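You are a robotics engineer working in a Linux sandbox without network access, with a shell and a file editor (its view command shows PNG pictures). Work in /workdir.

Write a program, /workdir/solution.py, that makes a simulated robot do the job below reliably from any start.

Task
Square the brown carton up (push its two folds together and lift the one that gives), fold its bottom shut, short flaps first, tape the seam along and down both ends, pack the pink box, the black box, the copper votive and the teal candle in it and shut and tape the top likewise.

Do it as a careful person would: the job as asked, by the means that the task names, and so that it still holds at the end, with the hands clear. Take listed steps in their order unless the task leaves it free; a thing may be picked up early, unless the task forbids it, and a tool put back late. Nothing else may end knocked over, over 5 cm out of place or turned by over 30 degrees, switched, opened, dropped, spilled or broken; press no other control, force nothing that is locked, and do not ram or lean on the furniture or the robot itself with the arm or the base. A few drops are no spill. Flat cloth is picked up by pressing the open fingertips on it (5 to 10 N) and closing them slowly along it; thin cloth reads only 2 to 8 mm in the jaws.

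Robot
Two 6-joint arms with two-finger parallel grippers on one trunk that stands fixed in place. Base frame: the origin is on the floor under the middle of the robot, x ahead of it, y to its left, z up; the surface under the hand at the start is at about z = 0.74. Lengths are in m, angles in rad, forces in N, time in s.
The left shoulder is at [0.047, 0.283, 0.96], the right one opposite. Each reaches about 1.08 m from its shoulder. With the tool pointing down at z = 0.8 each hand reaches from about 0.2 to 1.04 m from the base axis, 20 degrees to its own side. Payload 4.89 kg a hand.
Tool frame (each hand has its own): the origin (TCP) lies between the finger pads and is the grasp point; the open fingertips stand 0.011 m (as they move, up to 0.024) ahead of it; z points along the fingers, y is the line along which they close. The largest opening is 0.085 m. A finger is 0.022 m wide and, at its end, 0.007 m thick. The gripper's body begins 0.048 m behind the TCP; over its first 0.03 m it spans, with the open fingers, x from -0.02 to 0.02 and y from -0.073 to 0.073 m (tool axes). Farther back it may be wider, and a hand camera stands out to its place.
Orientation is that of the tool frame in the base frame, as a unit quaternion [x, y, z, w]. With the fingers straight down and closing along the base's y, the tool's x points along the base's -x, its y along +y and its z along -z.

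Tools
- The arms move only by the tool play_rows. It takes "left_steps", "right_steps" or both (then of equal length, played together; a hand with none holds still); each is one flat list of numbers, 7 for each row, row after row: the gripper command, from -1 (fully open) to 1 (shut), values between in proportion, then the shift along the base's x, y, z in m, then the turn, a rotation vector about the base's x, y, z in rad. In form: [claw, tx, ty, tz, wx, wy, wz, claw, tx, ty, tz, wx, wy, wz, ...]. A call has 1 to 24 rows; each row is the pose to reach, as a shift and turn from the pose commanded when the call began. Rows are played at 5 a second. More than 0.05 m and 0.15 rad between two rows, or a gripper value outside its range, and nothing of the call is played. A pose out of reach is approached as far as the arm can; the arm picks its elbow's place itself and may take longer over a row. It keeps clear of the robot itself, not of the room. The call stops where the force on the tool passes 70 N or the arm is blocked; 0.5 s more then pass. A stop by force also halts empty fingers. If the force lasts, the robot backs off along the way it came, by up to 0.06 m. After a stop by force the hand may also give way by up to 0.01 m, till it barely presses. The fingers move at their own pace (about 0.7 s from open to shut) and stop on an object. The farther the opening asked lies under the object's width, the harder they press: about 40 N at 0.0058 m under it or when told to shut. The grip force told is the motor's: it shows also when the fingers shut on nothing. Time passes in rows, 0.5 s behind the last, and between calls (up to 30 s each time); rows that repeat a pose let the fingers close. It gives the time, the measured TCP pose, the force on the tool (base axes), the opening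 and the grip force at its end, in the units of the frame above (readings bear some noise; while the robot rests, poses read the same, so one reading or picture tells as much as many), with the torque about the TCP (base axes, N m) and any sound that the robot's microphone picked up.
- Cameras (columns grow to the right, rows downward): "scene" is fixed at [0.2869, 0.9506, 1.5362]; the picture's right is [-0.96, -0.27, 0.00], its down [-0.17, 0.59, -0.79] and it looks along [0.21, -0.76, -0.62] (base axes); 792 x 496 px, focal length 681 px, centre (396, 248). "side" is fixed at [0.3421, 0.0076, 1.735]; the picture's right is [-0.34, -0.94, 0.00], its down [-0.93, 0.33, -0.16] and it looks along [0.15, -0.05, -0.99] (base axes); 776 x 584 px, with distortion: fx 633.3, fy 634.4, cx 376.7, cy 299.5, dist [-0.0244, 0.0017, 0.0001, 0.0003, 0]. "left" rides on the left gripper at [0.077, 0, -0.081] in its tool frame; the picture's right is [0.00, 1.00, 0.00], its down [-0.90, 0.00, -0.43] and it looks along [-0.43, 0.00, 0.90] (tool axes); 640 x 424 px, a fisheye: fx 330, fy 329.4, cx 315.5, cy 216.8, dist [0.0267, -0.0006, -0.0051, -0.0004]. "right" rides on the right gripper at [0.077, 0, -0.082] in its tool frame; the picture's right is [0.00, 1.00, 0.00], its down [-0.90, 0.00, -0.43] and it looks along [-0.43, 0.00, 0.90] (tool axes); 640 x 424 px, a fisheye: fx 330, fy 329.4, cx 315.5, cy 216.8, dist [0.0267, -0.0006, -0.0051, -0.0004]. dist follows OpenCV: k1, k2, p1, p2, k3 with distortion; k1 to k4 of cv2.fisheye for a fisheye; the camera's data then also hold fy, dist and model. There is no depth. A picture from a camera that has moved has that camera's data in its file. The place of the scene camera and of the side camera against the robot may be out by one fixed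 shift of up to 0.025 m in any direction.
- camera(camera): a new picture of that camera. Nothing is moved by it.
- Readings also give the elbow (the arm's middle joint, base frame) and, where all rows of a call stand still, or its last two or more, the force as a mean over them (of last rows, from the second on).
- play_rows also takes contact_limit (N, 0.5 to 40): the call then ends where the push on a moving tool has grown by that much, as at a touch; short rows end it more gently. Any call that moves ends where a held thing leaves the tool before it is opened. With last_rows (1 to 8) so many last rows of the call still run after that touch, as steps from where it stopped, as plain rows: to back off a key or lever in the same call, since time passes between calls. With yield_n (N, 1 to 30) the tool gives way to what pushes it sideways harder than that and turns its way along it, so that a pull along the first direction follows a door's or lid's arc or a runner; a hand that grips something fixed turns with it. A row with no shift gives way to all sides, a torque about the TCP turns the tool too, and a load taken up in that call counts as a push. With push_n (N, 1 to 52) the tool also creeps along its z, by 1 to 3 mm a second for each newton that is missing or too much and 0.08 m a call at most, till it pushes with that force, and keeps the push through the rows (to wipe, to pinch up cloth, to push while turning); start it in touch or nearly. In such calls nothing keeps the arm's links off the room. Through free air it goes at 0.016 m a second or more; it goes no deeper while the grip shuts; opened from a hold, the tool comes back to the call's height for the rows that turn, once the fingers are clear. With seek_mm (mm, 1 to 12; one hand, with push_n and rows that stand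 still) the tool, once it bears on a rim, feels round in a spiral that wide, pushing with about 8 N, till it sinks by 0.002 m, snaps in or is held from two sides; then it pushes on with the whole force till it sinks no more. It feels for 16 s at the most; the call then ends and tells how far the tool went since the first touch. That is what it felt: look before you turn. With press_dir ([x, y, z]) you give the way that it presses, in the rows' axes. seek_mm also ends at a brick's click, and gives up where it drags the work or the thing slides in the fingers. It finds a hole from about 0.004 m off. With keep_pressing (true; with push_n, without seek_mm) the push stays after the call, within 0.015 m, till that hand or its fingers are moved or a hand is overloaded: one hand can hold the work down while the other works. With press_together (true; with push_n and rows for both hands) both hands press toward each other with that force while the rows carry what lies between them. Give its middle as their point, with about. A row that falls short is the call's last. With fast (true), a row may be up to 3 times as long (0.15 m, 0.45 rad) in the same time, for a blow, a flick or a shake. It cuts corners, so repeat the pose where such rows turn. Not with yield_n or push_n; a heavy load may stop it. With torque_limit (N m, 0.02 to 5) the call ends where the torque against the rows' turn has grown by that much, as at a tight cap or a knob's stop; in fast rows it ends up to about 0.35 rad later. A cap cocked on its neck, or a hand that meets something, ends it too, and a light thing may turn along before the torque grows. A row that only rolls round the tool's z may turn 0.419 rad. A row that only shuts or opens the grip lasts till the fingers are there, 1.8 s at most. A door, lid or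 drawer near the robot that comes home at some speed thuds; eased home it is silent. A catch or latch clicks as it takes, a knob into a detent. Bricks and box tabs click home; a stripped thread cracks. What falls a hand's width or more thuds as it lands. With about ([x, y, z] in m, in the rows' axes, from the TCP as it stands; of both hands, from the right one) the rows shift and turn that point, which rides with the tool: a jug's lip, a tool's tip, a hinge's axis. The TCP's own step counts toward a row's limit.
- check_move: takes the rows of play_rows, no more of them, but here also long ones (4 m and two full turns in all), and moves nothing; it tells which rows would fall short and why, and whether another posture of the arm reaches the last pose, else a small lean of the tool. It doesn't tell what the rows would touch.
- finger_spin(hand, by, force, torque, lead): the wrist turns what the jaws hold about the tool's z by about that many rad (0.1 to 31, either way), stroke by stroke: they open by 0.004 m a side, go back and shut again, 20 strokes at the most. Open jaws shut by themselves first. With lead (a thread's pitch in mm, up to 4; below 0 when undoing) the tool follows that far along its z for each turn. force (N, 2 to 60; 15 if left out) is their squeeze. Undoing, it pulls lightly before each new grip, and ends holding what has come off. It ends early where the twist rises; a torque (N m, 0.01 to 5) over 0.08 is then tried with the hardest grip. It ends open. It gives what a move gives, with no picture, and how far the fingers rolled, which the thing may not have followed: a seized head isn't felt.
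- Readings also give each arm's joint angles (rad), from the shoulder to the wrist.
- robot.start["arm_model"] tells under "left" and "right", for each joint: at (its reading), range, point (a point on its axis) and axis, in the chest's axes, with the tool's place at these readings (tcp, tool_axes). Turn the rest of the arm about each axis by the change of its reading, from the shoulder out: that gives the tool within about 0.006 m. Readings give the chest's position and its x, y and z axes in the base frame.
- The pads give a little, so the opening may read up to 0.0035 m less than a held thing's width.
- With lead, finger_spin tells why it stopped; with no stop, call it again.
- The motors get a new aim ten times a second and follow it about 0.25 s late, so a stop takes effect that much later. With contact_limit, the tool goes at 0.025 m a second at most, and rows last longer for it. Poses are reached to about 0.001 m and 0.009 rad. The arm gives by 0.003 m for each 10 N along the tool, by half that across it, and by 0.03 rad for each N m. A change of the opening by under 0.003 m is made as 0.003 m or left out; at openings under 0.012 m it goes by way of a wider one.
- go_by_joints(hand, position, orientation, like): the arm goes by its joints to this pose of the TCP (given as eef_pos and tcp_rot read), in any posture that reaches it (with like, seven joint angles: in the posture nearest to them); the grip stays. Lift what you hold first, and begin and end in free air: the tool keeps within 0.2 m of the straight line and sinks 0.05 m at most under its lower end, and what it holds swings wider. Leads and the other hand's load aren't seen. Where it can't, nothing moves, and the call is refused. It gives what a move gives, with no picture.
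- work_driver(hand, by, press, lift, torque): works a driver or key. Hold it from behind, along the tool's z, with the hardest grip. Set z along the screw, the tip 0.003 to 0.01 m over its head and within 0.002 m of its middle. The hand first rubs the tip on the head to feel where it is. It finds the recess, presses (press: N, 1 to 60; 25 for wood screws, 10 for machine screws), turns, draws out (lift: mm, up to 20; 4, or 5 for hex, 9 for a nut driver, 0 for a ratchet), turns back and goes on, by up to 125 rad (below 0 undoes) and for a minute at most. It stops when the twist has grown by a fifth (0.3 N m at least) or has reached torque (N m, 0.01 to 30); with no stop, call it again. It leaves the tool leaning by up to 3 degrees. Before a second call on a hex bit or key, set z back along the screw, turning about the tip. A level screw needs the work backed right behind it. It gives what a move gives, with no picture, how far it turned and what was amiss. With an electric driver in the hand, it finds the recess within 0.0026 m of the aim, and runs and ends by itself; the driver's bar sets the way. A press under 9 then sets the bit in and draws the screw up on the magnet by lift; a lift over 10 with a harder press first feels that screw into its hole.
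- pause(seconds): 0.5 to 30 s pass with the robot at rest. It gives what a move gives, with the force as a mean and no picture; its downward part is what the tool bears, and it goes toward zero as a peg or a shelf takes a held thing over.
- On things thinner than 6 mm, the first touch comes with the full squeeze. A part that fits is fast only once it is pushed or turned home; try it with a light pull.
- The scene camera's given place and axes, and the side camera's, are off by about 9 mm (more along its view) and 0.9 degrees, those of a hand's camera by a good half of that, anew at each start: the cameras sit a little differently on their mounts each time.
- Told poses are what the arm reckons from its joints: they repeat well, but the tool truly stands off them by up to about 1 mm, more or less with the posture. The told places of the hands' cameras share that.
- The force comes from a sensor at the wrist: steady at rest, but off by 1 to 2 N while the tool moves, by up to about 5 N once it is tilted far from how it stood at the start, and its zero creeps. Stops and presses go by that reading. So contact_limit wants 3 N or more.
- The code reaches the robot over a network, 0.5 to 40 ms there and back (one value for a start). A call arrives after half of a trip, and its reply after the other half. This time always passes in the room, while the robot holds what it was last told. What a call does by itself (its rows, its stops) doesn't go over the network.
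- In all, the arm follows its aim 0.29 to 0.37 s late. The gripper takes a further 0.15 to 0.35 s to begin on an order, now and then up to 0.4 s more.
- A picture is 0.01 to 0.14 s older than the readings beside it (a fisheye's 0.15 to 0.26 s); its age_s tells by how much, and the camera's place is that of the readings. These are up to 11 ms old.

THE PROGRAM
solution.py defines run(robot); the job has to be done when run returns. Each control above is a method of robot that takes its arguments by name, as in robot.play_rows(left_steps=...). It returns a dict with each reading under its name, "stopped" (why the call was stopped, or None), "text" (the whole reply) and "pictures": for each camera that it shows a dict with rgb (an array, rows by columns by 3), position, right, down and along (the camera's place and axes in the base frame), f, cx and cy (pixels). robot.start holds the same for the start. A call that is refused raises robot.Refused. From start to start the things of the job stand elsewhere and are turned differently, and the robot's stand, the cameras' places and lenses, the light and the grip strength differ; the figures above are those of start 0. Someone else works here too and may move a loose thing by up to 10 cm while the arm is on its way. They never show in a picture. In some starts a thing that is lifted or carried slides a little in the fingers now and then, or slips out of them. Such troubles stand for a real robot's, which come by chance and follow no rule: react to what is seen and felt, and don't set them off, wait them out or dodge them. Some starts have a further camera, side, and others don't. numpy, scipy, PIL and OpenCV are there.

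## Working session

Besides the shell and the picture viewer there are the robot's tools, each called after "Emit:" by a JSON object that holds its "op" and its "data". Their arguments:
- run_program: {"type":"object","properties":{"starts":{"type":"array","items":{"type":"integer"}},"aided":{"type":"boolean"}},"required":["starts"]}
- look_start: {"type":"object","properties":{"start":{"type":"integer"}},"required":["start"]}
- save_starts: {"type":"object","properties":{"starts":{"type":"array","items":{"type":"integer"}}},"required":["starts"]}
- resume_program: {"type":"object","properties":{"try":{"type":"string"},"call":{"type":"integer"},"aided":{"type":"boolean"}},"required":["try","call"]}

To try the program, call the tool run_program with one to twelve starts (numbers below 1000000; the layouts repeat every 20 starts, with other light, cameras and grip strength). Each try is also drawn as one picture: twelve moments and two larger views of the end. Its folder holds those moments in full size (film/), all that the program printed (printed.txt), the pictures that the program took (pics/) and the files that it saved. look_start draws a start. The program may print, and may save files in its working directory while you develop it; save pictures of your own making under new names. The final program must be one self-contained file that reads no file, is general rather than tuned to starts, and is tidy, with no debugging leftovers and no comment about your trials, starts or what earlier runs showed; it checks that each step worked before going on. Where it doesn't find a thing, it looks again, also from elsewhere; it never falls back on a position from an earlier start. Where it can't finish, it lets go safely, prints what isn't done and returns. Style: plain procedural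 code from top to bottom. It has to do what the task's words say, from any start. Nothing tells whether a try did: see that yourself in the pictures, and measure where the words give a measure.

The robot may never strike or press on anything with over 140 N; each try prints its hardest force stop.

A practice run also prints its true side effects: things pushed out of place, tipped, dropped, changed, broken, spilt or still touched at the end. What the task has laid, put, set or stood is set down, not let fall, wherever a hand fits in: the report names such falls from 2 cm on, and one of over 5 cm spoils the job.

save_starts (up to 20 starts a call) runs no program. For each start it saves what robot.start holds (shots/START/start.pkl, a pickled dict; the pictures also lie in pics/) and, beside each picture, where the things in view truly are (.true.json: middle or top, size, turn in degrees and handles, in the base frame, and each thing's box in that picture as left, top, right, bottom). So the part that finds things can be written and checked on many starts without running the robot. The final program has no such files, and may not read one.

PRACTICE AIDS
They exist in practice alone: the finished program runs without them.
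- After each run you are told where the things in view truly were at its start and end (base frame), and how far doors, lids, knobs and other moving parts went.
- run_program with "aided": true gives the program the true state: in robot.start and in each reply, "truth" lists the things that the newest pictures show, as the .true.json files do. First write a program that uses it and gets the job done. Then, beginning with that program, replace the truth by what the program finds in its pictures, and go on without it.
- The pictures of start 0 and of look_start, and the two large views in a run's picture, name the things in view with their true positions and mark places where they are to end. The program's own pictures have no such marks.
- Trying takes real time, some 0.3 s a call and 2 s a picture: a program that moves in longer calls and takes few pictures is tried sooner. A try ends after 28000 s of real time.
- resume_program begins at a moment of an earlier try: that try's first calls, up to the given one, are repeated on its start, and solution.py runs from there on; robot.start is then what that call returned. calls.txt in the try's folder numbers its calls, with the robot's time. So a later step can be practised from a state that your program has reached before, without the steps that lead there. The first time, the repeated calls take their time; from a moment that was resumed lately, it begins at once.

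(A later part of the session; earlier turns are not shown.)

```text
start 116: the program ran to its end; ended at 144 s after 61 calls; force stops 0; side effects: none; picture: runs/055_start116/film.png
truly, at the start (base frame, m): brown carton middle [0.325, 0.148, 0.742], turned -88.0 degrees; pink box middle [0.375, -0.142, 0.763], turned 1.0 degrees; brown carton inside top [0.28, 0.146, 0.823], turned -88.0 degrees; black box middle [0.619, -0.202, 0.757], turned 116.0 degrees; copper votive middle [0.273, -0.183, 0.771], turned 13.0 degrees; teal candle middle [0.407, -0.251, 0.773], turned -139.0 degrees; carton leaflet middle [0.711, 0.165, 0.873], turned -83.0 degrees; brown carton right top flap middle [0.419, -0.034, 0.745], turned to -0.0 degrees (shut 90.0, open 0.0); brown carton back top flap middle [0.422, -0.009, 0.751], turned to 0.0 degrees (shut 90.0, open 0.0); video lamp switch middle [0.65, -0.502, 1.033], slid to 0.008 (shut 0.0, open 0.008); brown carton back wall middle [0.331, -0.012, 0.751], turned to 178.0 degrees (shut 90.0, open 0.0); red tape gun middle [0.41, 0.378, 0.769], turned 9.0 degrees; brown carton left top flap middle [0.411, 0.176, 0.748], turned to 0.0 degrees (shut 90.0, open 0.0); brown carton front top flap middle [0.416, 0.151, 0.742], turned to 0.0 degrees (shut 90.0, open 0.0); brown carton right bottom flap middle [0.244, -0.041, 0.745], turned to -0.0 degrees (shut 90.0, open 0.0); brown carton back bottom flap middle [0.24, -0.016, 0.751], turned to 0.0 degrees (shut 90.0, open 0.0)
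truly, at the end (base frame, m): brown carton middle [0.397, 0.009, 0.742], turned -98.0 degrees; pink box middle [0.496, -0.192, 0.763], turned 154.0 degrees; brown carton inside top [0.352, 0.016, 0.823], turned -98.0 degrees; black box middle [0.619, -0.202, 0.757], turned 116.0 degrees; copper votive middle [0.273, -0.183, 0.771], turned 13.0 degrees; teal candle middle [0.407, -0.251, 0.773], turned -139.0 degrees; brown carton back bottom flap middle [0.291, -0.082, 0.864], turned to 2.4 degrees (shut 90.0, open 0.0); brown carton right bottom flap middle [0.287, -0.136, 0.802], turned to -1.2 degrees (shut 90.0, open 0.0); brown carton left bottom flap middle [0.318, 0.075, 0.805], turned to 0.4 degrees (shut 90.0, open 0.0); brown carton back wall middle [0.381, -0.095, 0.866], turned to 131.4 degrees (shut 90.0, open 0.0); brown carton right wall middle [0.373, -0.148, 0.803], turned to 48.6 degrees (shut 90.0, open 0.0); brown carton left wall middle [0.404, 0.062, 0.805], turned to 48.6 degrees (shut 90.0, open 0.0); brown carton front bottom flap middle [0.306, 0.023, 0.743], turned to 1.3 degrees (shut 90.0, open 0.0); brown carton back top flap middle [0.471, -0.109, 0.866], turned to 0.1 degrees (shut 90.0, open 0.0); brown carton right top flap middle [0.46, -0.161, 0.803], turned to 0.5 degrees (shut 90.0, open 0.0); brown carton left top flap middle [0.491, 0.049, 0.805], turned to 0.0 degrees (shut 90.0, open 0.0)
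truly, parts that move: brown carton right top flap turns from 90 (shut) to 0 (open) degrees: -0 at the start, -0 to 0.5 on the way, 0.5 at the end; brown carton back top flap turns from 90 (shut) to 0 (open) degrees: 0 at the start, 0 to 0.1 on the way, 0.1 at the end; video lamp switch slides from 0 (shut) to 8 (open) mm: 8 at the start, 8 to 8 on the way, 8 at the end; brown carton back wall turns from 90 (shut) to 0 (open) degrees: 178 at the start, 46.8 to 178 on the way, 131.4 at the end; brown carton left top flap turns from 90 (shut) to 0 (open) degrees: 0 at the start, 0 to 0 on the way, 0 at the end; brown carton front top flap turns from 90 (shut) to 0 (open) degrees: 0 at the start, 0 to 0.4 on the way, 0.4 at the end; brown carton right bottom flap turns from 90 (shut) to 0 (open) degrees: -0 at the start, -1.5 to -0 on the way, -1.2 at the end; brown carton back bottom flap turns from 90 (shut) to 0 (open) degrees: 0 at the start, -0.1 to 4.8 on the way, 2.4 at the end
FAILED 2 stand it on end Stuck('on the way: out of reach') t=139

start 119: the program ran to its end; ended at 825 s after 368 calls; force stops 0; side effects: none; picture: runs/055_start119/film.png
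truly, at the start (base frame, m): brown carton middle [0.451, 0.196, 0.742], turned -104.0 degrees; pink box middle [0.318, -0.22, 0.763], turned -24.0 degrees; brown carton inside top [0.408, 0.207, 0.823], turned -104.0 degrees; black box middle [0.38, -0.109, 0.757], turned 137.0 degrees; copper votive middle [0.465, -0.112, 0.771], turned 2.0 degrees; teal candle middle [0.546, -0.142, 0.773], turned -37.0 degrees; video lamp switch middle [0.65, -0.452, 1.033], slid to 0.008 (shut 0.0, open 0.008); carton leaflet middle [0.736, 0.15, 0.873], turned -82.0 degrees; red tape gun middle [0.431, 0.429, 0.769], turned 1.0 degrees; brown carton left top flap middle [0.542, 0.199, 0.748], turned to 0.0 degrees (shut 90.0, open 0.0); brown carton back top flap middle [0.5, 0.019, 0.751], turned to 0.0 degrees (shut 90.0, open 0.0); brown carton front top flap middle [0.54, 0.174, 0.742], turned to 0.0 degrees (shut 90.0, open 0.0); brown carton left wall middle [0.457, 0.221, 0.748], turned to 2.0 degrees (shut 90.0, open 0.0); brown carton back wall middle [0.412, 0.041, 0.751], turned to 178.0 degrees (shut 90.0, open 0.0); brown carton left bottom flap middle [0.373, 0.242, 0.748], turned to 0.0 degrees (shut 90.0, open 0.0)
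truly, at the end (base frame, m): brown carton middle [0.417, 0.123, 0.792], turned 18.0 degrees; pink box middle [0.474, 0.084, 0.77], turned 108.0 degrees; brown carton inside top [0.442, 0.045, 0.748], turned 18.0 degrees; black box middle [0.423, 0.007, 0.764], turned 108.0 degrees; copper votive middle [0.498, 0.014, 0.778], turned 81.0 degrees; teal candle middle [0.397, 0.081, 0.78], turned -136.0 degrees; brown carton right top flap middle [0.508, 0.065, 0.839], turned to 89.9 degrees (shut 90.0, open 0.0); brown carton right wall middle [0.547, 0.079, 0.792], turned to 87.6 degrees (shut 90.0, open 0.0); brown carton back top flap middle [0.46, 0.008, 0.843], turned to 90.2 degrees (shut 90.0, open 0.0); brown carton front top flap middle [0.429, 0.085, 0.843], turned to 90.2 degrees (shut 90.0, open 0.0); carton leaflet middle [0.744, 0.151, 0.873], turned -82.0 degrees; brown carton back wall middle [0.473, -0.031, 0.792], turned to 92.4 degrees (shut 90.0, open 0.0); brown carton back bottom flap middle [0.46, 0.008, 0.742], turned to 90.0 degrees (shut 90.0, open 0.0); brown carton front bottom flap middle [0.429, 0.085, 0.742], turned to 90.0 degrees (shut 90.0, open 0.0); brown carton left top flap middle [0.381, 0.028, 0.839], turned to 89.9 degrees (shut 90.0, open 0.0); brown carton left bottom flap middle [0.381, 0.028, 0.745], turned to 89.7 degrees (shut 90.0, open 0.0)
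truly, parts that move: video lamp switch slides from 0 (shut) to 8 (open) mm: 8 at the start, 8 to 8 on the way, 8 at the end; brown carton left top flap turns from 90 (shut) to 0 (open) degrees: 0 at the start, -46.8 to 90.1 on the way, 89.9 at the end; brown carton back top flap turns from 90 (shut) to 0 (open) degrees: 0 at the start, -48.6 to 90.3 on the way, 90.2 at the end; brown carton front top flap turns from 90 (shut) to 0 (open) degrees: 0 at the start, -41 to 90.3 on the way, 90.2 at the end; brown carton left wall turns from 90 (shut) to 0 (open) degrees: 2 at the start, 2 to 135 on the way, 87.6 at the end; brown carton back wall turns from 90 (shut) to 0 (open) degrees: 178 at the start, 45 to 178 on the way, 92.4 at the end; brown carton left bottom flap turns from 90 (shut) to 0 (open) degrees: 0 at the start, -0.5 to 91.9 on the way, 89.7 at the end; brown carton front bottom flap turns from 90 (shut) to 0 (open) degrees: 0 at the start, 0 to 90.3 on the way, 90 at the end
done 9 t=825

start 129: the program ran to its end; ended at 863 s after 382 calls; force stops 0; side effects: none; picture: runs/055_start129/film.png
truly, at the start (base frame, m): brown carton middle [0.751, 0.094, 0.742], turned -131.0 degrees; pink box middle [0.447, -0.234, 0.763], turned 43.0 degrees; brown carton inside top [0.717, 0.124, 0.823], turned -131.0 degrees; black box middle [0.359, -0.173, 0.757], turned 36.0 degrees; copper votive middle [0.423, -0.068, 0.771], turned -89.0 degrees; teal candle middle [0.382, 0.084, 0.773], turned -75.0 degrees; carton leaflet middle [0.744, -0.262, 0.873], turned -139.0 degrees; brown carton left bottom flap middle [0.701, 0.171, 0.748], turned to 0.0 degrees (shut 90.0, open 0.0); brown carton front bottom flap middle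 [0.682, 0.154, 0.742], turned to 0.0 degrees (shut 90.0, open 0.0); brown carton back bottom flap middle [0.577, 0.034, 0.751], turned to 0.0 degrees (shut 90.0, open 0.0); brown carton back top flap middle [0.715, -0.086, 0.751], turned to 0.0 degrees (shut 90.0, open 0.0); brown carton right bottom flap middle [0.563, 0.012, 0.745], turned to -0.0 degrees (shut 90.0, open 0.0); brown carton right wall middle [0.629, -0.046, 0.745], turned to 2.0 degrees (shut 90.0, open 0.0); brown carton back wall middle [0.646, -0.026, 0.751], turned to 178.0 degrees (shut 90.0, open 0.0); brown carton left wall middle [0.767, 0.113, 0.748], turned to 2.0 degrees (shut 90.0, open 0.0); video lamp switch middle [0.387, -0.532, 1.033], slid to 0.008 (shut 0.0, open 0.008)
truly, at the end (base frame, m): brown carton middle [0.434, 0.033, 0.792], turned 18.0 degrees; pink box middle [0.489, -0.004, 0.77], turned 108.0 degrees; brown carton inside top [0.46, -0.044, 0.748], turned 18.0 degrees; black box middle [0.439, -0.083, 0.764], turned -72.0 degrees; copper votive middle [0.515, -0.077, 0.778], turned -22.0 degrees; teal candle middle [0.414, -0.009, 0.78], turned -84.0 degrees; brown carton right top flap middle [0.526, -0.024, 0.839], turned to 89.9 degrees (shut 90.0, open 0.0); brown carton right wall middle [0.564, -0.01, 0.792], turned to 87.7 degrees (shut 90.0, open 0.0); brown carton back top flap middle [0.479, -0.081, 0.843], turned to 90.2 degrees (shut 90.0, open 0.0); brown carton front top flap middle [0.447, -0.005, 0.843], turned to 90.2 degrees (shut 90.0, open 0.0); brown carton back wall middle [0.491, -0.12, 0.792], turned to 92.3 degrees (shut 90.0, open 0.0); brown carton back bottom flap middle [0.479, -0.081, 0.742], turned to 90.0 degrees (shut 90.0, open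 0.0); brown carton front bottom flap middle [0.447, -0.005, 0.742], turned to 90.0 degrees (shut 90.0, open 0.0); brown carton left top flap middle [0.399, -0.063, 0.839], turned to 89.9 degrees (shut 90.0, open 0.0); brown carton left bottom flap middle [0.399, -0.063, 0.745], turned to 89.7 degrees (shut 90.0, open 0.0); brown carton left wall middle [0.361, -0.077, 0.792], turned to 87.7 degrees (shut 90.0, open 0.0)
truly, parts that move: brown carton left bottom flap turns from 90 (shut) to 0 (open) degrees: 0 at the start, 0 to 91.2 on the way, 89.7 at the end; brown carton front bottom flap turns from 90 (shut) to 0 (open) degrees: 0 at the start, 0 to 90.3 on the way, 90 at the end; brown carton back bottom flap turns from 90 (shut) to 0 (open) degrees: 0 at the start, 0 to 90.3 on the way, 90 at the end; brown carton back top flap turns from 90 (shut) to 0 (open) degrees: 0 at the start, -45.1 to 90.3 on the way, 90.2 at the end; brown carton right bottom flap turns from 90 (shut) to 0 (open) degrees: -0 at the start, -1.2 to 91.7 on the way, 89.7 at the end; brown carton right wall turns from 90 (shut) to 0 (open) degrees: 2 at the start, 2 to 90.9 on the way, 87.7 at the end; brown carton back wall turns from 90 (shut) to 0 (open) degrees: 178 at the start, 45 to 178 on the way, 92.3 at the end; brown carton left wall turns from 90 (shut) to 0 (open) degrees: 2 at the start, 2 to 135 on the way, 87.7 at the end
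done 9 t=863

start 131: the program ran to its end; ended at 1099 s after 495 calls; force stops 0; side effects: none; picture: runs/055_start131/film.png
truly, at the start (base frame, m): pink box middle [0.538, 0.002, 0.763], turned -83.0 degrees; brown carton inside top [0.316, 0.315, 0.823], turned -80.0 degrees; black box middle [0.457, -0.081, 0.757], turned -113.0 degrees; copper votive middle [0.708, -0.117, 0.771], turned 37.0 degrees; teal candle middle [0.337, -0.116, 0.773], turned -37.0 degrees; red tape gun middle [0.46, 0.55, 0.769], turned 12.0 degrees; brown carton left top flap middle [0.442, 0.362, 0.748], turned to 0.0 degrees (shut 90.0, open 0.0); brown carton left wall middle [0.356, 0.347, 0.748], turned to 2.0 degrees (shut 90.0, open 0.0); brown carton front top flap middle [0.45, 0.338, 0.742], turned to 0.0 degrees (shut 90.0, open 0.0); brown carton back top flap middle [0.477, 0.181, 0.751], turned to 0.0 degrees (shut 90.0, open 0.0); carton leaflet middle [0.79, 0.198, 0.873], turned -81.0 degrees; brown carton left bottom flap middle [0.269, 0.332, 0.748], turned to 0.0 degrees (shut 90.0, open 0.0); brown carton back wall middle [0.387, 0.165, 0.751], turned to 178.0 degrees (shut 90.0, open 0.0); brown carton front bottom flap middle [0.27, 0.307, 0.742], turned to 0.0 degrees (shut 90.0, open 0.0); brown carton right bottom flap middle [0.305, 0.125, 0.745], turned to -0.0 degrees (shut 90.0, open 0.0); brown carton back bottom flap middle [0.297, 0.149, 0.751], turned to 0.0 degrees (shut 90.0, open 0.0)
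truly, at the end (base frame, m): brown carton middle [0.446, 0.066, 0.792], turned 1.0 degrees; pink box middle [0.487, 0.013, 0.77], turned 90.0 degrees; black box middle [0.416, -0.053, 0.764], turned -89.0 degrees; copper votive middle [0.49, -0.067, 0.778], turned -64.0 degrees; teal candle middle [0.413, 0.031, 0.78], turned 42.0 degrees; brown carton right top flap middle [0.516, -0.016, 0.839], turned to 89.9 degrees (shut 90.0, open 0.0); brown carton right wall middle [0.557, -0.014, 0.792], turned to 87.6 degrees (shut 90.0, open 0.0); brown carton back top flap middle [0.454, -0.057, 0.843], turned to 90.2 degrees (shut 90.0, open 0.0); brown carton front top flap middle [0.446, 0.026, 0.843], turned to 90.2 degrees (shut 90.0, open 0.0); brown carton back wall middle [0.454, -0.097, 0.792], turned to 92.4 degrees (shut 90.0, open 0.0); brown carton back bottom flap middle [0.454, -0.057, 0.742], turned to 90.0 degrees (shut 90.0, open 0.0); brown carton front bottom flap middle [0.446, 0.026, 0.742], turned to 90.0 degrees (shut 90.0, open 0.0); brown carton left top flap middle [0.384, -0.015, 0.839], turned to 89.9 degrees (shut 90.0, open 0.0); brown carton left bottom flap middle [0.384, -0.015, 0.745], turned to 89.7 degrees (shut 90.0, open 0.0); brown carton left wall middle [0.343, -0.017, 0.792], turned to 87.6 degrees (shut 90.0, open 0.0); carton leaflet middle [0.795, 0.199, 0.873], turned -82.0 degrees
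truly, parts that move: brown carton left top flap turns from 90 (shut) to 0 (open) degrees: 0 at the start, -48 to 90.4 on the way, 89.9 at the end; brown carton left wall turns from 90 (shut) to 0 (open) degrees: 2 at the start, 2 to 135 on the way, 87.6 at the end; brown carton front top flap turns from 90 (shut) to 0 (open) degrees: 0 at the start, -44.1 to 90.3 on the way, 90.2 at the end; brown carton back top flap turns from 90 (shut) to 0 (open) degrees: 0 at the start, -47.5 to 90.3 on the way, 90.2 at the end; brown carton left bottom flap turns from 90 (shut) to 0 (open) degrees: 0 at the start, 0 to 92.1 on the way, 89.7 at the end; brown carton back wall turns from 90 (shut) to 0 (open) degrees: 178 at the start, 45 to 178 on the way, 92.4 at the end; brown carton front bottom flap turns from 90 (shut) to 0 (open) degrees: 0 at the start, 0 to 90.3 on the way, 90 at the end; brown carton right bottom flap turns from 90 (shut) to 0 (open) degrees: -0 at the start, -0.5 to 92.5 on the way, 89.7 at the end
done 9 t=1099

start 132: the program ran to its end; ended at 833 s after 370 calls; force stops 0; side effects: none; picture: runs/055_start132/film.png
truly, at the start (base frame, m): brown carton middle [0.471, 0.255, 0.742], turned -66.0 degrees; pink box middle [0.632, -0.009, 0.763], turned 23.0 degrees; brown carton inside top [0.431, 0.237, 0.823], turned -66.0 degrees; black box middle [0.755, 0.016, 0.757], turned 38.0 degrees; copper votive middle [0.46, -0.088, 0.771], turned 180.0 degrees; teal candle middle [0.609, -0.108, 0.773], turned -73.0 degrees; brown carton left top flap middle [0.541, 0.313, 0.748], turned to 0.0 degrees (shut 90.0, open 0.0); brown carton front top flap middle [0.555, 0.292, 0.742], turned to 0.0 degrees (shut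 90.0, open 0.0); brown carton left wall middle [0.461, 0.278, 0.748], turned to 2.0 degrees (shut 90.0, open 0.0); video lamp switch middle [0.8, -0.352, 1.033], slid to 0.008 (shut 0.0, open 0.008); brown carton left bottom flap middle [0.381, 0.242, 0.748], turned to 0.0 degrees (shut 90.0, open 0.0); brown carton back top flap middle [0.62, 0.145, 0.751], turned to 0.0 degrees (shut 90.0, open 0.0); brown carton front bottom flap middle [0.388, 0.218, 0.742], turned to 0.0 degrees (shut 90.0, open 0.0); red tape gun middle [0.61, 0.555, 0.769], turned 8.0 degrees; brown carton back bottom flap middle [0.452, 0.072, 0.751], turned to 0.0 degrees (shut 90.0, open 0.0); brown carton back wall middle [0.536, 0.109, 0.751], turned to 178.0 degrees (shut 90.0, open 0.0)
truly, at the end (base frame, m): brown carton middle [0.492, 0.099, 0.792], turned 7.0 degrees; pink box middle [0.537, 0.051, 0.77], turned 97.0 degrees; brown carton inside top [0.502, 0.018, 0.748], turned 7.0 degrees; black box middle [0.473, -0.014, 0.764], turned 97.0 degrees; copper votive middle [0.549, -0.025, 0.778], turned -53.0 degrees; teal candle middle [0.462, 0.063, 0.78], turned -36.0 degrees; brown carton right top flap middle [0.571, 0.025, 0.839], turned to 89.9 degrees (shut 90.0, open 0.0); brown carton right wall middle [0.611, 0.031, 0.792], turned to 87.7 degrees (shut 90.0, open 0.0); brown carton back top flap middle [0.513, -0.022, 0.843], turned to 90.2 degrees (shut 90.0, open 0.0); brown carton front top flap middle [0.497, 0.059, 0.843], turned to 90.0 degrees (shut 90.0, open 0.0); brown carton back wall middle [0.518, -0.062, 0.792], turned to 92.3 degrees (shut 90.0, open 0.0); brown carton back bottom flap middle [0.513, -0.022, 0.742], turned to 90.0 degrees (shut 90.0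, open 0.0); brown carton front bottom flap middle [0.497, 0.059, 0.742], turned to 90.0 degrees (shut 90.0, open 0.0); brown carton left top flap middle [0.439, 0.012, 0.839], turned to 89.9 degrees (shut 90.0, open 0.0); brown carton left bottom flap middle [0.439, 0.012, 0.745], turned to 89.7 degrees (shut 90.0, open 0.0); brown carton left wall middle [0.399, 0.006, 0.792], turned to 87.7 degrees (shut 90.0, open 0.0)
truly, parts that move: brown carton left top flap turns from 90 (shut) to 0 (open) degrees: 0 at the start, -46.4 to 90.4 on the way, 89.9 at the end; brown carton front top flap turns from 90 (shut) to 0 (open) degrees: 0 at the start, -45.2 to 90.3 on the way, 90 at the end; brown carton left wall turns from 90 (shut) to 0 (open) degrees: 2 at the start, 2 to 135 on the way, 87.7 at the end; video lamp switch slides from 0 (shut) to 8 (open) mm: 8 at the start, 8 to 8 on the way, 8 at the end; brown carton left bottom flap turns from 90 (shut) to 0 (open) degrees: 0 at the start, 0 to 92.5 on the way, 89.7 at the end; brown carton back top flap turns from 90 (shut) to 0 (open) degrees: 0 at the start, -45.2 to 90.3 on the way, 90.2 at the end; brown carton front bottom flap turns from 90 (shut) to 0 (open) degrees: 0 at the start, 0 to 90.3 on the way, 90 at the end; brown carton back bottom flap turns from 90 (shut) to 0 (open) degrees: 0 at the start, 0 to 90.3 on the way, 90 at the end
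done 9 t=833

start 133: the program ran to its end; ended at 823 s after 358 calls; force stops 0; side effects: none; picture: runs/055_start133/film.png
truly, at the start (base frame, m): brown carton middle [0.435, 0.209, 0.742], turned -98.0 degrees; pink box middle [0.363, -0.145, 0.763], turned 100.0 degrees; brown carton inside top [0.391, 0.216, 0.823], turned -98.0 degrees; black box middle [0.456, -0.171, 0.757], turned 153.0 degrees; copper votive middle [0.282, -0.101, 0.771], turned 170.0 degrees; teal candle middle [0.646, -0.05, 0.773], turned 29.0 degrees; video lamp switch middle [0.7, -0.452, 1.033], slid to 0.008 (shut 0.0, open 0.008); red tape gun middle [0.517, 0.424, 0.769], turned -1.0 degrees; brown carton right top flap middle [0.494, 0.014, 0.745], turned to -0.0 degrees (shut 90.0, open 0.0); brown carton back top flap middle [0.502, 0.038, 0.751], turned to 0.0 degrees (shut 90.0, open 0.0); carton leaflet middle [0.812, 0.152, 0.873], turned -95.0 degrees; brown carton right wall middle [0.408, 0.026, 0.745], turned to 2.0 degrees (shut 90.0, open 0.0); brown carton left top flap middle [0.525, 0.222, 0.748], turned to 0.0 degrees (shut 90.0, open 0.0); brown carton back wall middle [0.412, 0.051, 0.751], turned to 178.0 degrees (shut 90.0, open 0.0); brown carton front top flap middle [0.525, 0.196, 0.742], turned to 0.0 degrees (shut 90.0, open 0.0); brown carton left wall middle [0.438, 0.234, 0.748], turned to 2.0 degrees (shut 90.0, open 0.0)
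truly, at the end (base frame, m): brown carton middle [0.476, 0.139, 0.792], turned 16.0 degrees; pink box middle [0.529, 0.098, 0.77], turned -74.0 degrees; brown carton inside top [0.498, 0.06, 0.748], turned 16.0 degrees; black box middle [0.476, 0.022, 0.764], turned 106.0 degrees; copper votive middle [0.553, 0.026, 0.778], turned 66.0 degrees; teal candle middle [0.454, 0.095, 0.78], turned 28.0 degrees; brown carton right top flap middle [0.566, 0.077, 0.839], turned to 89.9 degrees (shut 90.0, open 0.0); brown carton right wall middle [0.604, 0.09, 0.792], turned to 87.6 degrees (shut 90.0, open 0.0); brown carton back top flap middle [0.516, 0.022, 0.843], turned to 90.2 degrees (shut 90.0, open 0.0); brown carton front top flap middle [0.487, 0.1, 0.843], turned to 90.2 degrees (shut 90.0, open 0.0); brown carton back wall middle [0.526, -0.017, 0.792], turned to 92.4 degrees (shut 90.0, open 0.0); carton leaflet middle [0.812, 0.152, 0.873], turned -95.0 degrees; brown carton back bottom flap middle [0.516, 0.022, 0.742], turned to 90.0 degrees (shut 90.0, open 0.0); brown carton front bottom flap middle [0.487, 0.1, 0.742], turned to 90.0 degrees (shut 90.0, open 0.0); brown carton left top flap middle [0.437, 0.045, 0.839], turned to 89.9 degrees (shut 90.0, open 0.0); brown carton left bottom flap middle [0.437, 0.045, 0.745], turned to 89.7 degrees (shut 90.0, open 0.0)
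truly, parts that move: video lamp switch slides from 0 (shut) to 8 (open) mm: 8 at the start, 8 to 8 on the way, 8 at the end; brown carton right top flap turns from 90 (shut) to 0 (open) degrees: -0 at the start, -45.5 to 90 on the way, 89.9 at the end; brown carton back top flap turns from 90 (shut) to 0 (open) degrees: 0 at the start, -46.2 to 90.3 on the way, 90.2 at the end; brown carton right wall turns from 90 (shut) to 0 (open) degrees: 2 at the start, 2 to 90.8 on the way, 87.6 at the end; brown carton left top flap turns from 90 (shut) to 0 (open) degrees: 0 at the start, -45.2 to 90 on the way, 89.9 at the end; brown carton back wall turns from 90 (shut) to 0 (open) degrees: 178 at the start, 45 to 178 on the way, 92.4 at the end; brown carton front top flap turns from 90 (shut) to 0 (open) degrees: 0 at the start, -44.6 to 90.3 on the way, 90.2 at the end; brown carton left wall turns from 90 (shut) to 0 (open) degrees: 2 at the start, 2 to 135 on the way, 87.6 at the end
done 9 t=823

start 140: the program ran to its end; ended at 796 s after 347 calls; force stops 0; side effects: none; picture: runs/055_start140/film.png
truly, at the start (base frame, m): brown carton middle [0.545, 0.16, 0.742], turned -90.0 degrees; pink box middle [0.465, -0.274, 0.763], turned 117.0 degrees; brown carton inside top [0.5, 0.16, 0.823], turned -90.0 degrees; black box middle [0.645, -0.255, 0.757], turned 0.0 degrees; copper votive middle [0.512, -0.15, 0.771], turned 135.0 degrees; teal candle middle [0.559, -0.283, 0.773], turned 24.0 degrees; brown carton left wall middle [0.545, 0.185, 0.748], turned to 2.0 degrees (shut 90.0, open 0.0); brown carton left bottom flap middle [0.458, 0.185, 0.748], turned to 0.0 degrees (shut 90.0, open 0.0); brown carton front bottom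 flap middle [0.454, 0.16, 0.742], turned to 0.0 degrees (shut 90.0, open 0.0); brown carton left top flap middle [0.632, 0.185, 0.748], turned to 0.0 degrees (shut 90.0, open 0.0); brown carton front top flap middle [0.636, 0.16, 0.742], turned to 0.0 degrees (shut 90.0, open 0.0); red tape gun middle [0.549, 0.374, 0.769], turned 10.0 degrees; brown carton back wall middle [0.545, 0.0, 0.751], turned to 178.0 degrees (shut 90.0, open 0.0); brown carton back bottom flap middle [0.454, 0.0, 0.751], turned to 0.0 degrees (shut 90.0, open 0.0); brown carton back top flap middle [0.636, 0.0, 0.751], turned to 0.0 degrees (shut 90.0, open 0.0); brown carton right wall middle [0.545, -0.025, 0.745], turned to 2.0 degrees (shut 90.0, open 0.0)
truly, at the end (base frame, m): brown carton middle [0.502, 0.079, 0.792], turned 8.0 degrees; pink box middle [0.548, 0.033, 0.77], turned -82.0 degrees; brown carton inside top [0.513, -0.002, 0.748], turned 8.0 degrees; black box middle [0.485, -0.035, 0.764], turned -82.0 degrees; copper votive middle [0.561, -0.042, 0.778], turned -163.0 degrees; teal candle middle [0.473, 0.042, 0.78], turned 125.0 degrees; brown carton right top flap middle [0.582, 0.006, 0.839], turned to 89.9 degrees (shut 90.0, open 0.0); brown carton right wall middle [0.622, 0.013, 0.792], turned to 87.6 degrees (shut 90.0, open 0.0); brown carton back top flap middle [0.525, -0.042, 0.843], turned to 90.2 degrees (shut 90.0, open 0.0); brown carton front top flap middle [0.507, 0.039, 0.843], turned to 90.2 degrees (shut 90.0, open 0.0); brown carton back wall middle [0.53, -0.082, 0.792], turned to 92.4 degrees (shut 90.0, open 0.0); brown carton back bottom flap middle [0.525, -0.042, 0.742], turned to 90.0 degrees (shut 90.0, open 0.0); brown carton front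 bottom flap middle [0.507, 0.039, 0.742], turned to 90.0 degrees (shut 90.0, open 0.0); brown carton left top flap middle [0.45, -0.008, 0.839], turned to 89.9 degrees (shut 90.0, open 0.0); carton leaflet middle [0.884, 0.08, 0.873], turned -90.0 degrees; brown carton left bottom flap middle [0.45, -0.008, 0.745], turned to 89.7 degrees (shut 90.0, open 0.0)
truly, parts that move: brown carton left wall turns from 90 (shut) to 0 (open) degrees: 2 at the start, 2 to 135 on the way, 87.6 at the end; brown carton left bottom flap turns from 90 (shut) to 0 (open) degrees: 0 at the start, 0 to 92.2 on the way, 89.7 at the end; brown carton front bottom flap turns from 90 (shut) to 0 (open) degrees: 0 at the start, 0 to 90.3 on the way, 90 at the end; brown carton left top flap turns from 90 (shut) to 0 (open) degrees: 0 at the start, -42.8 to 90.4 on the way, 89.9 at the end; brown carton front top flap turns from 90 (shut) to 0 (open) degrees: 0 at the start, -44.5 to 90.3 on the way, 90.2 at the end; brown carton back wall turns from 90 (shut) to 0 (open) degrees: 178 at the start, 45 to 178 on the way, 92.4 at the end; brown carton back bottom flap turns from 90 (shut) to 0 (open) degrees: 0 at the start, 0 to 90.3 on the way, 90 at the end; brown carton back top flap turns from 90 (shut) to 0 (open) degrees: 0 at the start, -45.1 to 90.3 on the way, 90.2 at the end
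done 9 t=796
```

```bash
cd /workdir && for s in 115 116; do echo == $s; sed -n '/===== 2/,$p' runs/055_start$s/log.txt | grep -v "File\|^    [a-z~^]" | cut -c1-420 | head -24; done
```

```text
== 115
 115.2 ===== 2 stand it on end
 122.5    . l[322, 167, 871] F[1.0, 1.5, -2.5] o30 r[313, -43, 860] F[1.9, 0.7, 1.8] o30 left hand out of reach, approached as far as the arm can: row 21 (row 21: the arm would meet the robot's body; short by 0.012 m and 0.035 rad)
 123.4    . l[322, 167, 872] F[1.1, 1.8, -2.3] o30 r[312, -42, 862] F[1.5, 0.9, 1.6] o30 left hand out of reach, approached as far as the arm can: row 1 (row 1: the arm would meet the robot's body; short by 0.011 m and 0.035 rad)
 124.2    . l[322, 167, 872] F[0.8, 1.6, -2.4] o30 r[312, -42, 861] F[1.6, 1.2, 1.3] o30 left hand out of reach, approached as far as the arm can: row 1 (row 1: the arm would meet the robot's body; short by 0.011 m and 0.035 rad)
 124.2 Traceback (most recent call last):
<run_path>.Stuck: on the way: out of reach

 124.2   pic 15 scene TRUE [0.483, 0.076, 0.742] -92.0 0 bbf=0 btf=0 bw=101 fbf=0 lbf=0 ltf=0 lw=78 rbf=0 rtf=0 rw=78
 128.1    . l[322, 167, 872] F[0.9, 1.8, -2.6] o30 r[312, -43, 941] F[1.7, 0.3, 1.2] o30 
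 128.9    . l[322, 167, 872] F[1.0, 1.8, -2.5] o30 r[312, -43, 941] F[1.9, 0.4, 1.5] o30 left hand out of reach, approached as far as the arm can: row 1 (row 1: the arm would meet the robot's body; short by 0.04 m and 0.0 rad)
 128.9   pic 16 scene TRUE [0.483, 0.076, 0.742] -92.0 0 bbf=0 btf=0 bw=101 fbf=0 lbf=0 ltf=0 lw=78 rbf=0 rtf=0 rw=78
== 116
 104.1 ===== 2 stand it on end
 111.5    . l[227, 100, 870] F[-1.6, 0.5, 1.0] o30 r[212, -114, 870] F[1.1, -0.8, -0.8] o30 
 115.7    . l[273, 95, 824] F[-1.5, 0.6, 1.1] o30 r[258, -117, 823] F[1.0, -1.1, -0.7] o30 
 117.8    . l[272, 95, 824] F[-1.7, 0.7, 0.8] o0 r[258, -117, 823] F[1.0, -1.3, -0.7] o0 
 119.8    . l[273, 95, 824] F[-1.8, 0.4, 0.8] o30 r[258, -117, 823] F[1.0, -1.1, -1.0] o30 
 121.1    . l[223, 100, 873] F[-1.2, 0.3, 0.6] o30 r[208, -114, 873] F[1.3, -1.4, -2.3] o30 
 126.9    . l[313, 90, 1129] F[-0.3, -1.0, -0.3] o30 r[314, -129, 1129] F[-0.3, 0.1, -0.4] o30 
 126.9   pic 15 left TRUE [0.411, -0.009, 0.742] -94.0 0 bbf=0 btf=0 bw=118 fbf=0 lbf=1 ltf=0 lw=61 rbf=-1 rtf=0 rw=61
 126.9   pic 16 right TRUE [0.411, -0.009, 0.742] -94.0 0 bbf=0 btf=0 bw=118 fbf=0 lbf=1 ltf=0 lw=61 rbf=-1 rtf=0 rw=61
 126.9 sleeve [  0.4    -0.044 -49.12  -10.159  -4.146   0.    -10.735  -9.675] 0.32 0.341
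 126.9 lying [  0.4    -0.08   -3.897   2.553  12.385  19.483 -15.813  20.894] 0.307 0.503
 133.5    . l[354, 84, 1078] F[-1.7, 0.5, 1.2] o30 r[150, 39, 1091] F[-0.5, -0.5, -1.9] o30 
 137.7    . l[266, 40, 893] F[-1.6, 0.1, 2.8] o30 r[217, -138, 934] F[0.7, -1.3, -1.4] o30 right hand out of reach, approached as far as the arm can: row 17 (row 17: the arm would meet the robot's body; short by 0.014 m and 0.052 rad)
 138.5    . l[258, 39, 882] F[-1.3, 0.6, 2.7] o30 r[217, -139, 934] F[0.6, -0.9, -1.5] o30 right hand out of reach, approached as far as the arm can: row 1 (row 1: the arm would meet the robot's body; short by 0.027 m and 0.087 rad)
 139.4    . l[253, 37, 875] F[-1.3, 0.5, 2.1] o30 r[217, -139, 934] F[0.6, -1.2, -1.7] o30 right hand out of reach, approached as far as the arm can: row 1 (row 1: the arm would meet the robot's body; short by 0.028 m and 0.105 rad)
 139.4 Traceback (most recent call last):
<run_path>.Stuck: on the way: out of reach

 139.4   pic 17 scene TRUE [0.397, 0.009, 0.743] -98.0 2 bbf=4 btf=0 bw=134 fbf=1 ftf=0 lbf=0 ltf=0 lw=45 rbf=-1 rw=45
 140.3    . l[253, 38, 875] F[-1.7, 0.3, 2.0] o30 r[217, -139, 934] F[0.7, -0.8, -1.6] o30 right hand out of reach, approached as far as the arm can: row 1 (row 1: the arm would meet the robot's body; short by 0.04 m and 0.0 rad)
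 144.2    . l[253, 38, 955] F[-1.8, 1.0, 1.2] o30 r[217, -139, 934] F[0.8, -1.0, -1.6] o30 
 144.2   pic 18 scene TRUE [0.397, 0.009, 0.742] -98.0 0 bbf=2 btf=0 bw=131 fbf=1 lbf=0 ltf=0 lw=48 rbf=-1 rtf=0 rw=48
```

```bash
cd /workdir && for s in 108 114 119 129 131 132 133 140; do echo == $s; grep -h "tape heard.*False\|slide \|drag\|near, top\|held thing\|out of reach\|blocked\|thud" runs/055_start$s/log.txt | sed 's/\. l\[.*\] o[0-9g]* //' | cut -c1-100 | tr '\n' ';'; echo; done
```

```text
== 108
  76.7    stopped in row 3 (left hand): the held thing left the tool; the commanded pose is now the ;  83.5    stopped in row 5 (right hand): the held thing left the tool; the commanded pose is now the; 280.0 near, top, beyond, far -0.122 0.015 0.138 0.125; 293.6 slide 0.024; 408.7 near, top, beyond, far -0.122 0.014 0.137 0.123; 424.4 slide 0.024; 825.0 near, top, beyond, far -0.123 0.012 0.136 0.121; 839.2 slide 0.024;
== 114
 110.2    stopped in row 3 (left hand): the held thing left the tool; the commanded pose is now the ; 301.6 near, top, beyond, far -0.121 0.006 0.13 0.119; 319.1 slide 0.008; 729.0 near, top, beyond, far -0.121 0.002 0.127 0.118; 743.7 slide 0.008;
== 119
 175.8    stopped in row 4 (left hand): the held thing left the tool; the commanded pose is now the ; 182.1    stopped in row 7 (right hand): the held thing left the tool; the commanded pose is now the; 359.9 near, top, beyond, far -0.121 0.012 0.136 0.123; 376.1 slide 0.012; 491.6    stopped in row 6 (right hand): the held thing left the tool; the commanded pose is now the; 782.3 near, top, beyond, far -0.124 0.008 0.13 0.124; 798.4 slide 0.016;
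== 129
 214.1    stopped in row 3 (left hand): the held thing left the tool; the commanded pose is now the ; 220.6    stopped in row 7 (right hand): the held thing left the tool; the commanded pose is now the; 407.2 near, top, beyond, far -0.12 0.012 0.135 0.123; 425.2 slide 0.008; 821.3 near, top, beyond, far -0.123 0.004 0.126 0.117; 836.4 slide 0.008;
== 131
 118.9    heard: thud | stopped in row 4 (right hand): the held thing left the tool; the commanded p; 225.5    stopped in row 1 (left hand): the held thing left the tool; the commanded pose is now the ; 232.1    stopped in row 6 (right hand): the held thing left the tool; the commanded pose is now the; 428.6 near, top, beyond, far -0.122 0.01 0.138 0.121; 448.5 slide 0.032; 453.5    left hand out of reach, approached as far as the arm can: row 1 (row 1: the arm would meet; 572.9 near, top, beyond, far -0.121 0.007 0.133 0.118; 587.0 slide 0.02; 823.6    heard: thud;1053.7 near, top, beyond, far -0.123 0.01 0.132 0.119;1071.2 slide 0.024;
== 132
 154.8    stopped in row 3 (left hand): the held thing left the tool; the commanded pose is now the ; 161.5    stopped in row 6 (right hand): the held thing left the tool; the commanded pose is now the; 349.2 near, top, beyond, far -0.122 0.009 0.131 0.12; 363.7 slide 0.016; 791.5 near, top, beyond, far -0.122 0.005 0.127 0.117; 806.2 slide 0.016;
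== 133
 105.2    stopped in row 3 (left hand): the held thing left the tool; the commanded pose is now the ; 112.2    stopped in row 5 (right hand): the held thing left the tool; the commanded pose is now the; 309.2 near, top, beyond, far -0.118 0.007 0.135 0.122; 325.4 slide 0.012; 780.7 near, top, beyond, far -0.123 0.012 0.136 0.125; 797.0 slide 0.016;
== 140
 129.4    stopped in row 3 (left hand): the held thing left the tool; the commanded pose is now the ; 135.5    stopped in row 5 (right hand): the held thing left the tool; the commanded pose is now the; 326.6 near, top, beyond, far -0.12 0.008 0.134 0.12; 342.0 slide 0.02; 756.2 near, top, beyond, far -0.119 0.006 0.133 0.12; 769.5 slide 0.02;
```

```bash
cd /workdir && for r in 055_start115 053_start115 055_start116 053_start116; do echo == $r; sed -n '/===== 1/,/===== 2/p' runs/$r/log.txt | grep "station\|lying\|pic.*left TRUE" | cut -c1-140 | tail -4;  sed -n '/===== 2/,$p' runs/$r/log.txt | sed -n 2,2p | cut -c1-140; done; sed -n '/===== 1/,/===== 2/p' runs/055_start116/log.txt | tail -18 | cut -c1-200
```

```text
== 055_start115
  70.3   pic 9 left TRUE [0.403, 0.229, 0.742] -91.0 0 bbf=0 btf=0 bw=178 fbf=0 ftf=0 lbf=0 ltf=0 lw=2 rtf=0 rw=2
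  87.0   pic 11 left TRUE [0.483, 0.212, 0.742] -92.0 0 bbf=0 btf=0 bw=178 fbf=0 ftf=0 lbf=0 ltf=0 lw=2
 115.2   pic 13 left TRUE [0.483, 0.076, 0.742] -92.0 0 bbf=0 btf=0 bw=101 fbf=0 ftf=0 lbf=0 ltf=0 lw=78
 115.2 lying [  0.481   0.058  -2.209  11.877  -0.32  -10.401   1.763   5.365] 0.379 0.802
 122.5    . l[322, 167, 871] F[1.0, 1.5, -2.5] o30 r[313, -43, 860] F[1.9, 0.7, 1.8] o30 left hand out of reach, approached as far as the ar
== 053_start115
  67.8   pic 9 left TRUE [0.403, 0.229, 0.742] -91.0 0 bbf=0 btf=0 bw=178 fbf=0 ftf=0 lbf=0 ltf=0 lw=2 rtf=0 rw=2
  83.4   pic 11 left TRUE [0.481, 0.211, 0.742] -91.0 0 bbf=0 btf=0 bw=178 fbf=0 ftf=0 lbf=0 ltf=0 lw=2
 111.3   pic 13 left TRUE [0.481, 0.031, 0.742] -92.0 0 bbf=0 btf=0 bw=98 fbf=0 ftf=0 lbf=0 ltf=0 lw=81
 111.3 lying [ 0.48   0.019 -2.875  8.527  1.705 -6.976 -0.3    2.378] 0.378 0.746
 117.0    . l[337, 75, 1041] F[1.2, 2.8, -4.1] o30 r[485, -114, 1102] F[0.8, 1.2, 0.4] o30 
== 055_start116
  64.8   pic 9 left TRUE [0.325, 0.148, 0.742] -88.0 0 bbf=0 btf=0 bw=178 fbf=0 ftf=0 lbf=0 ltf=0 lw=2 rbf=0
  77.4   pic 11 left TRUE [0.394, 0.149, 0.742] -96.0 0 bbf=0 btf=0 bw=178 fbf=0 ftf=0 lbf=0 ltf=0 lw=2
 104.1   pic 13 left TRUE [0.38, -0.005, 0.742] -94.0 0 bbf=0 btf=0 bw=100 fbf=0 ftf=0 lbf=0 ltf=0 lw=79
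 104.1 lying [ 0.377 -0.019 -4.153 10.113  0.183 -9.578  5.597  9.615] 0.377 0.638
 111.5    . l[227, 100, 870] F[-1.6, 0.5, 1.0] o30 r[212, -114, 870] F[1.1, -0.8, -0.8] o30 
== 053_start116
  65.4   pic 9 left TRUE [0.325, 0.148, 0.742] -88.0 0 bbf=0 btf=0 bw=178 fbf=0 ftf=0 lbf=0 ltf=0 lw=2 rbf=0
  83.3   pic 11 left TRUE [0.443, 0.168, 0.742] -88.0 0 bbf=0 btf=0 bw=178 fbf=0 ftf=0 lbf=0 ltf=0 lw=2
 112.5   pic 13 left TRUE [0.454, 0.006, 0.742] -88.0 0 bbf=0 btf=0 bw=95 fbf=0 ftf=0 lbf=0 ltf=0 lw=84
 112.5 lying [ 0.455 -0.002  2.668  4.925  0.325  0.144  1.624  0.507] 0.487 0.748
 117.7    . l[278, 89, 978] F[-1.7, 0.2, 1.4] o30 r[374, -91, 1111] F[0.0, -0.7, -1.0] o30 
  73.8    . l[397, 171, 834] F[-0.3, -0.6, -0.1] o0 r[377, -36, 834] F[-0.6, 0.0, -0.7] o0 
  77.4    . l[407, 270, 823] F[-0.4, -0.9, 0.1] o50 r[367, -134, 829] F[-0.6, 0.4, -0.2] o50 
  77.4   pic 11 left TRUE [0.394, 0.149, 0.742] -96.0 0 bbf=0 btf=0 bw=178 fbf=0 ftf=0 lbf=0 ltf=0 lw=2
  77.4   pic 12 right TRUE [0.394, 0.149, 0.742] -96.0 0 bbf=0 btf=0 bw=178 fbf=0 ftf=0 lbf=0 ltf=0 lw=2
  77.4 flat [ 0.386  0.07  -5.476] 0.747 0.765
  79.5    . l[406, 272, 763] F[-0.5, -0.8, 0.2] o50 r[368, -133, 769] F[-0.3, 0.0, 0.2] o50 
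  81.4    . l[406, 266, 764] F[3.4, 25.8, 2.0] o50 r[368, -126, 769] F[-2.1, -26.8, 3.6] o50 
  83.3    . l[406, 262, 763] F[2.5, 27.4, -1.0] o50 r[368, -126, 801] F[-2.4, -27.4, 4.1] o50 
  88.3    . l[393, 121, 764] F[-0.1, 19.2, 22.9] o48g7 r[372, -100, 921] F[-2.5, -2.4, 36.5] o53g11 
  91.1    . l[403, 234, 906] F[-0.2, -1.8, 0.3] o51 r[372, -99, 921] F[-2.1, 3.4, 35.6] o53g11 
  93.1    . l[403, 234, 906] F[0.1, -2.2, 0.7] o51 r[376, -46, 882] F[-0.7, -1.1, 0.6] o50 stopped in row 8 (right hand): the held thing left the tool; the commanded pose is now the measured one
  97.5    . l[403, 234, 906] F[0.3, -1.7, 0.7] o51 r[368, -126, 898] F[-0.4, -0.1, 0.2] o50 
  98.6    . l[404, 244, 976] F[-0.3, -1.9, 0.3] o51 r[367, -136, 969] F[-0.7, 0.0, 0.2] o50 
 104.1    . l[315, 85, 1129] F[-0.6, -0.3, 0.0] o51 r[314, -135, 1129] F[-0.1, 0.2, -0.3] o50 
 104.1   pic 13 left TRUE [0.38, -0.005, 0.742] -94.0 0 bbf=0 btf=0 bw=100 fbf=0 ftf=0 lbf=0 ltf=0 lw=79
 104.1   pic 14 right TRUE [0.38, -0.005, 0.742] -94.0 0 bbf=0 btf=0 bw=100 fbf=0 lbf=0 ltf=0 lw=79 rbf=0 rtf=0 rw=79
 104.1 lying [ 0.377 -0.019 -4.153 10.113  0.183 -9.578  5.597  9.615] 0.377 0.638
 104.1 ===== 2 stand it on end
```

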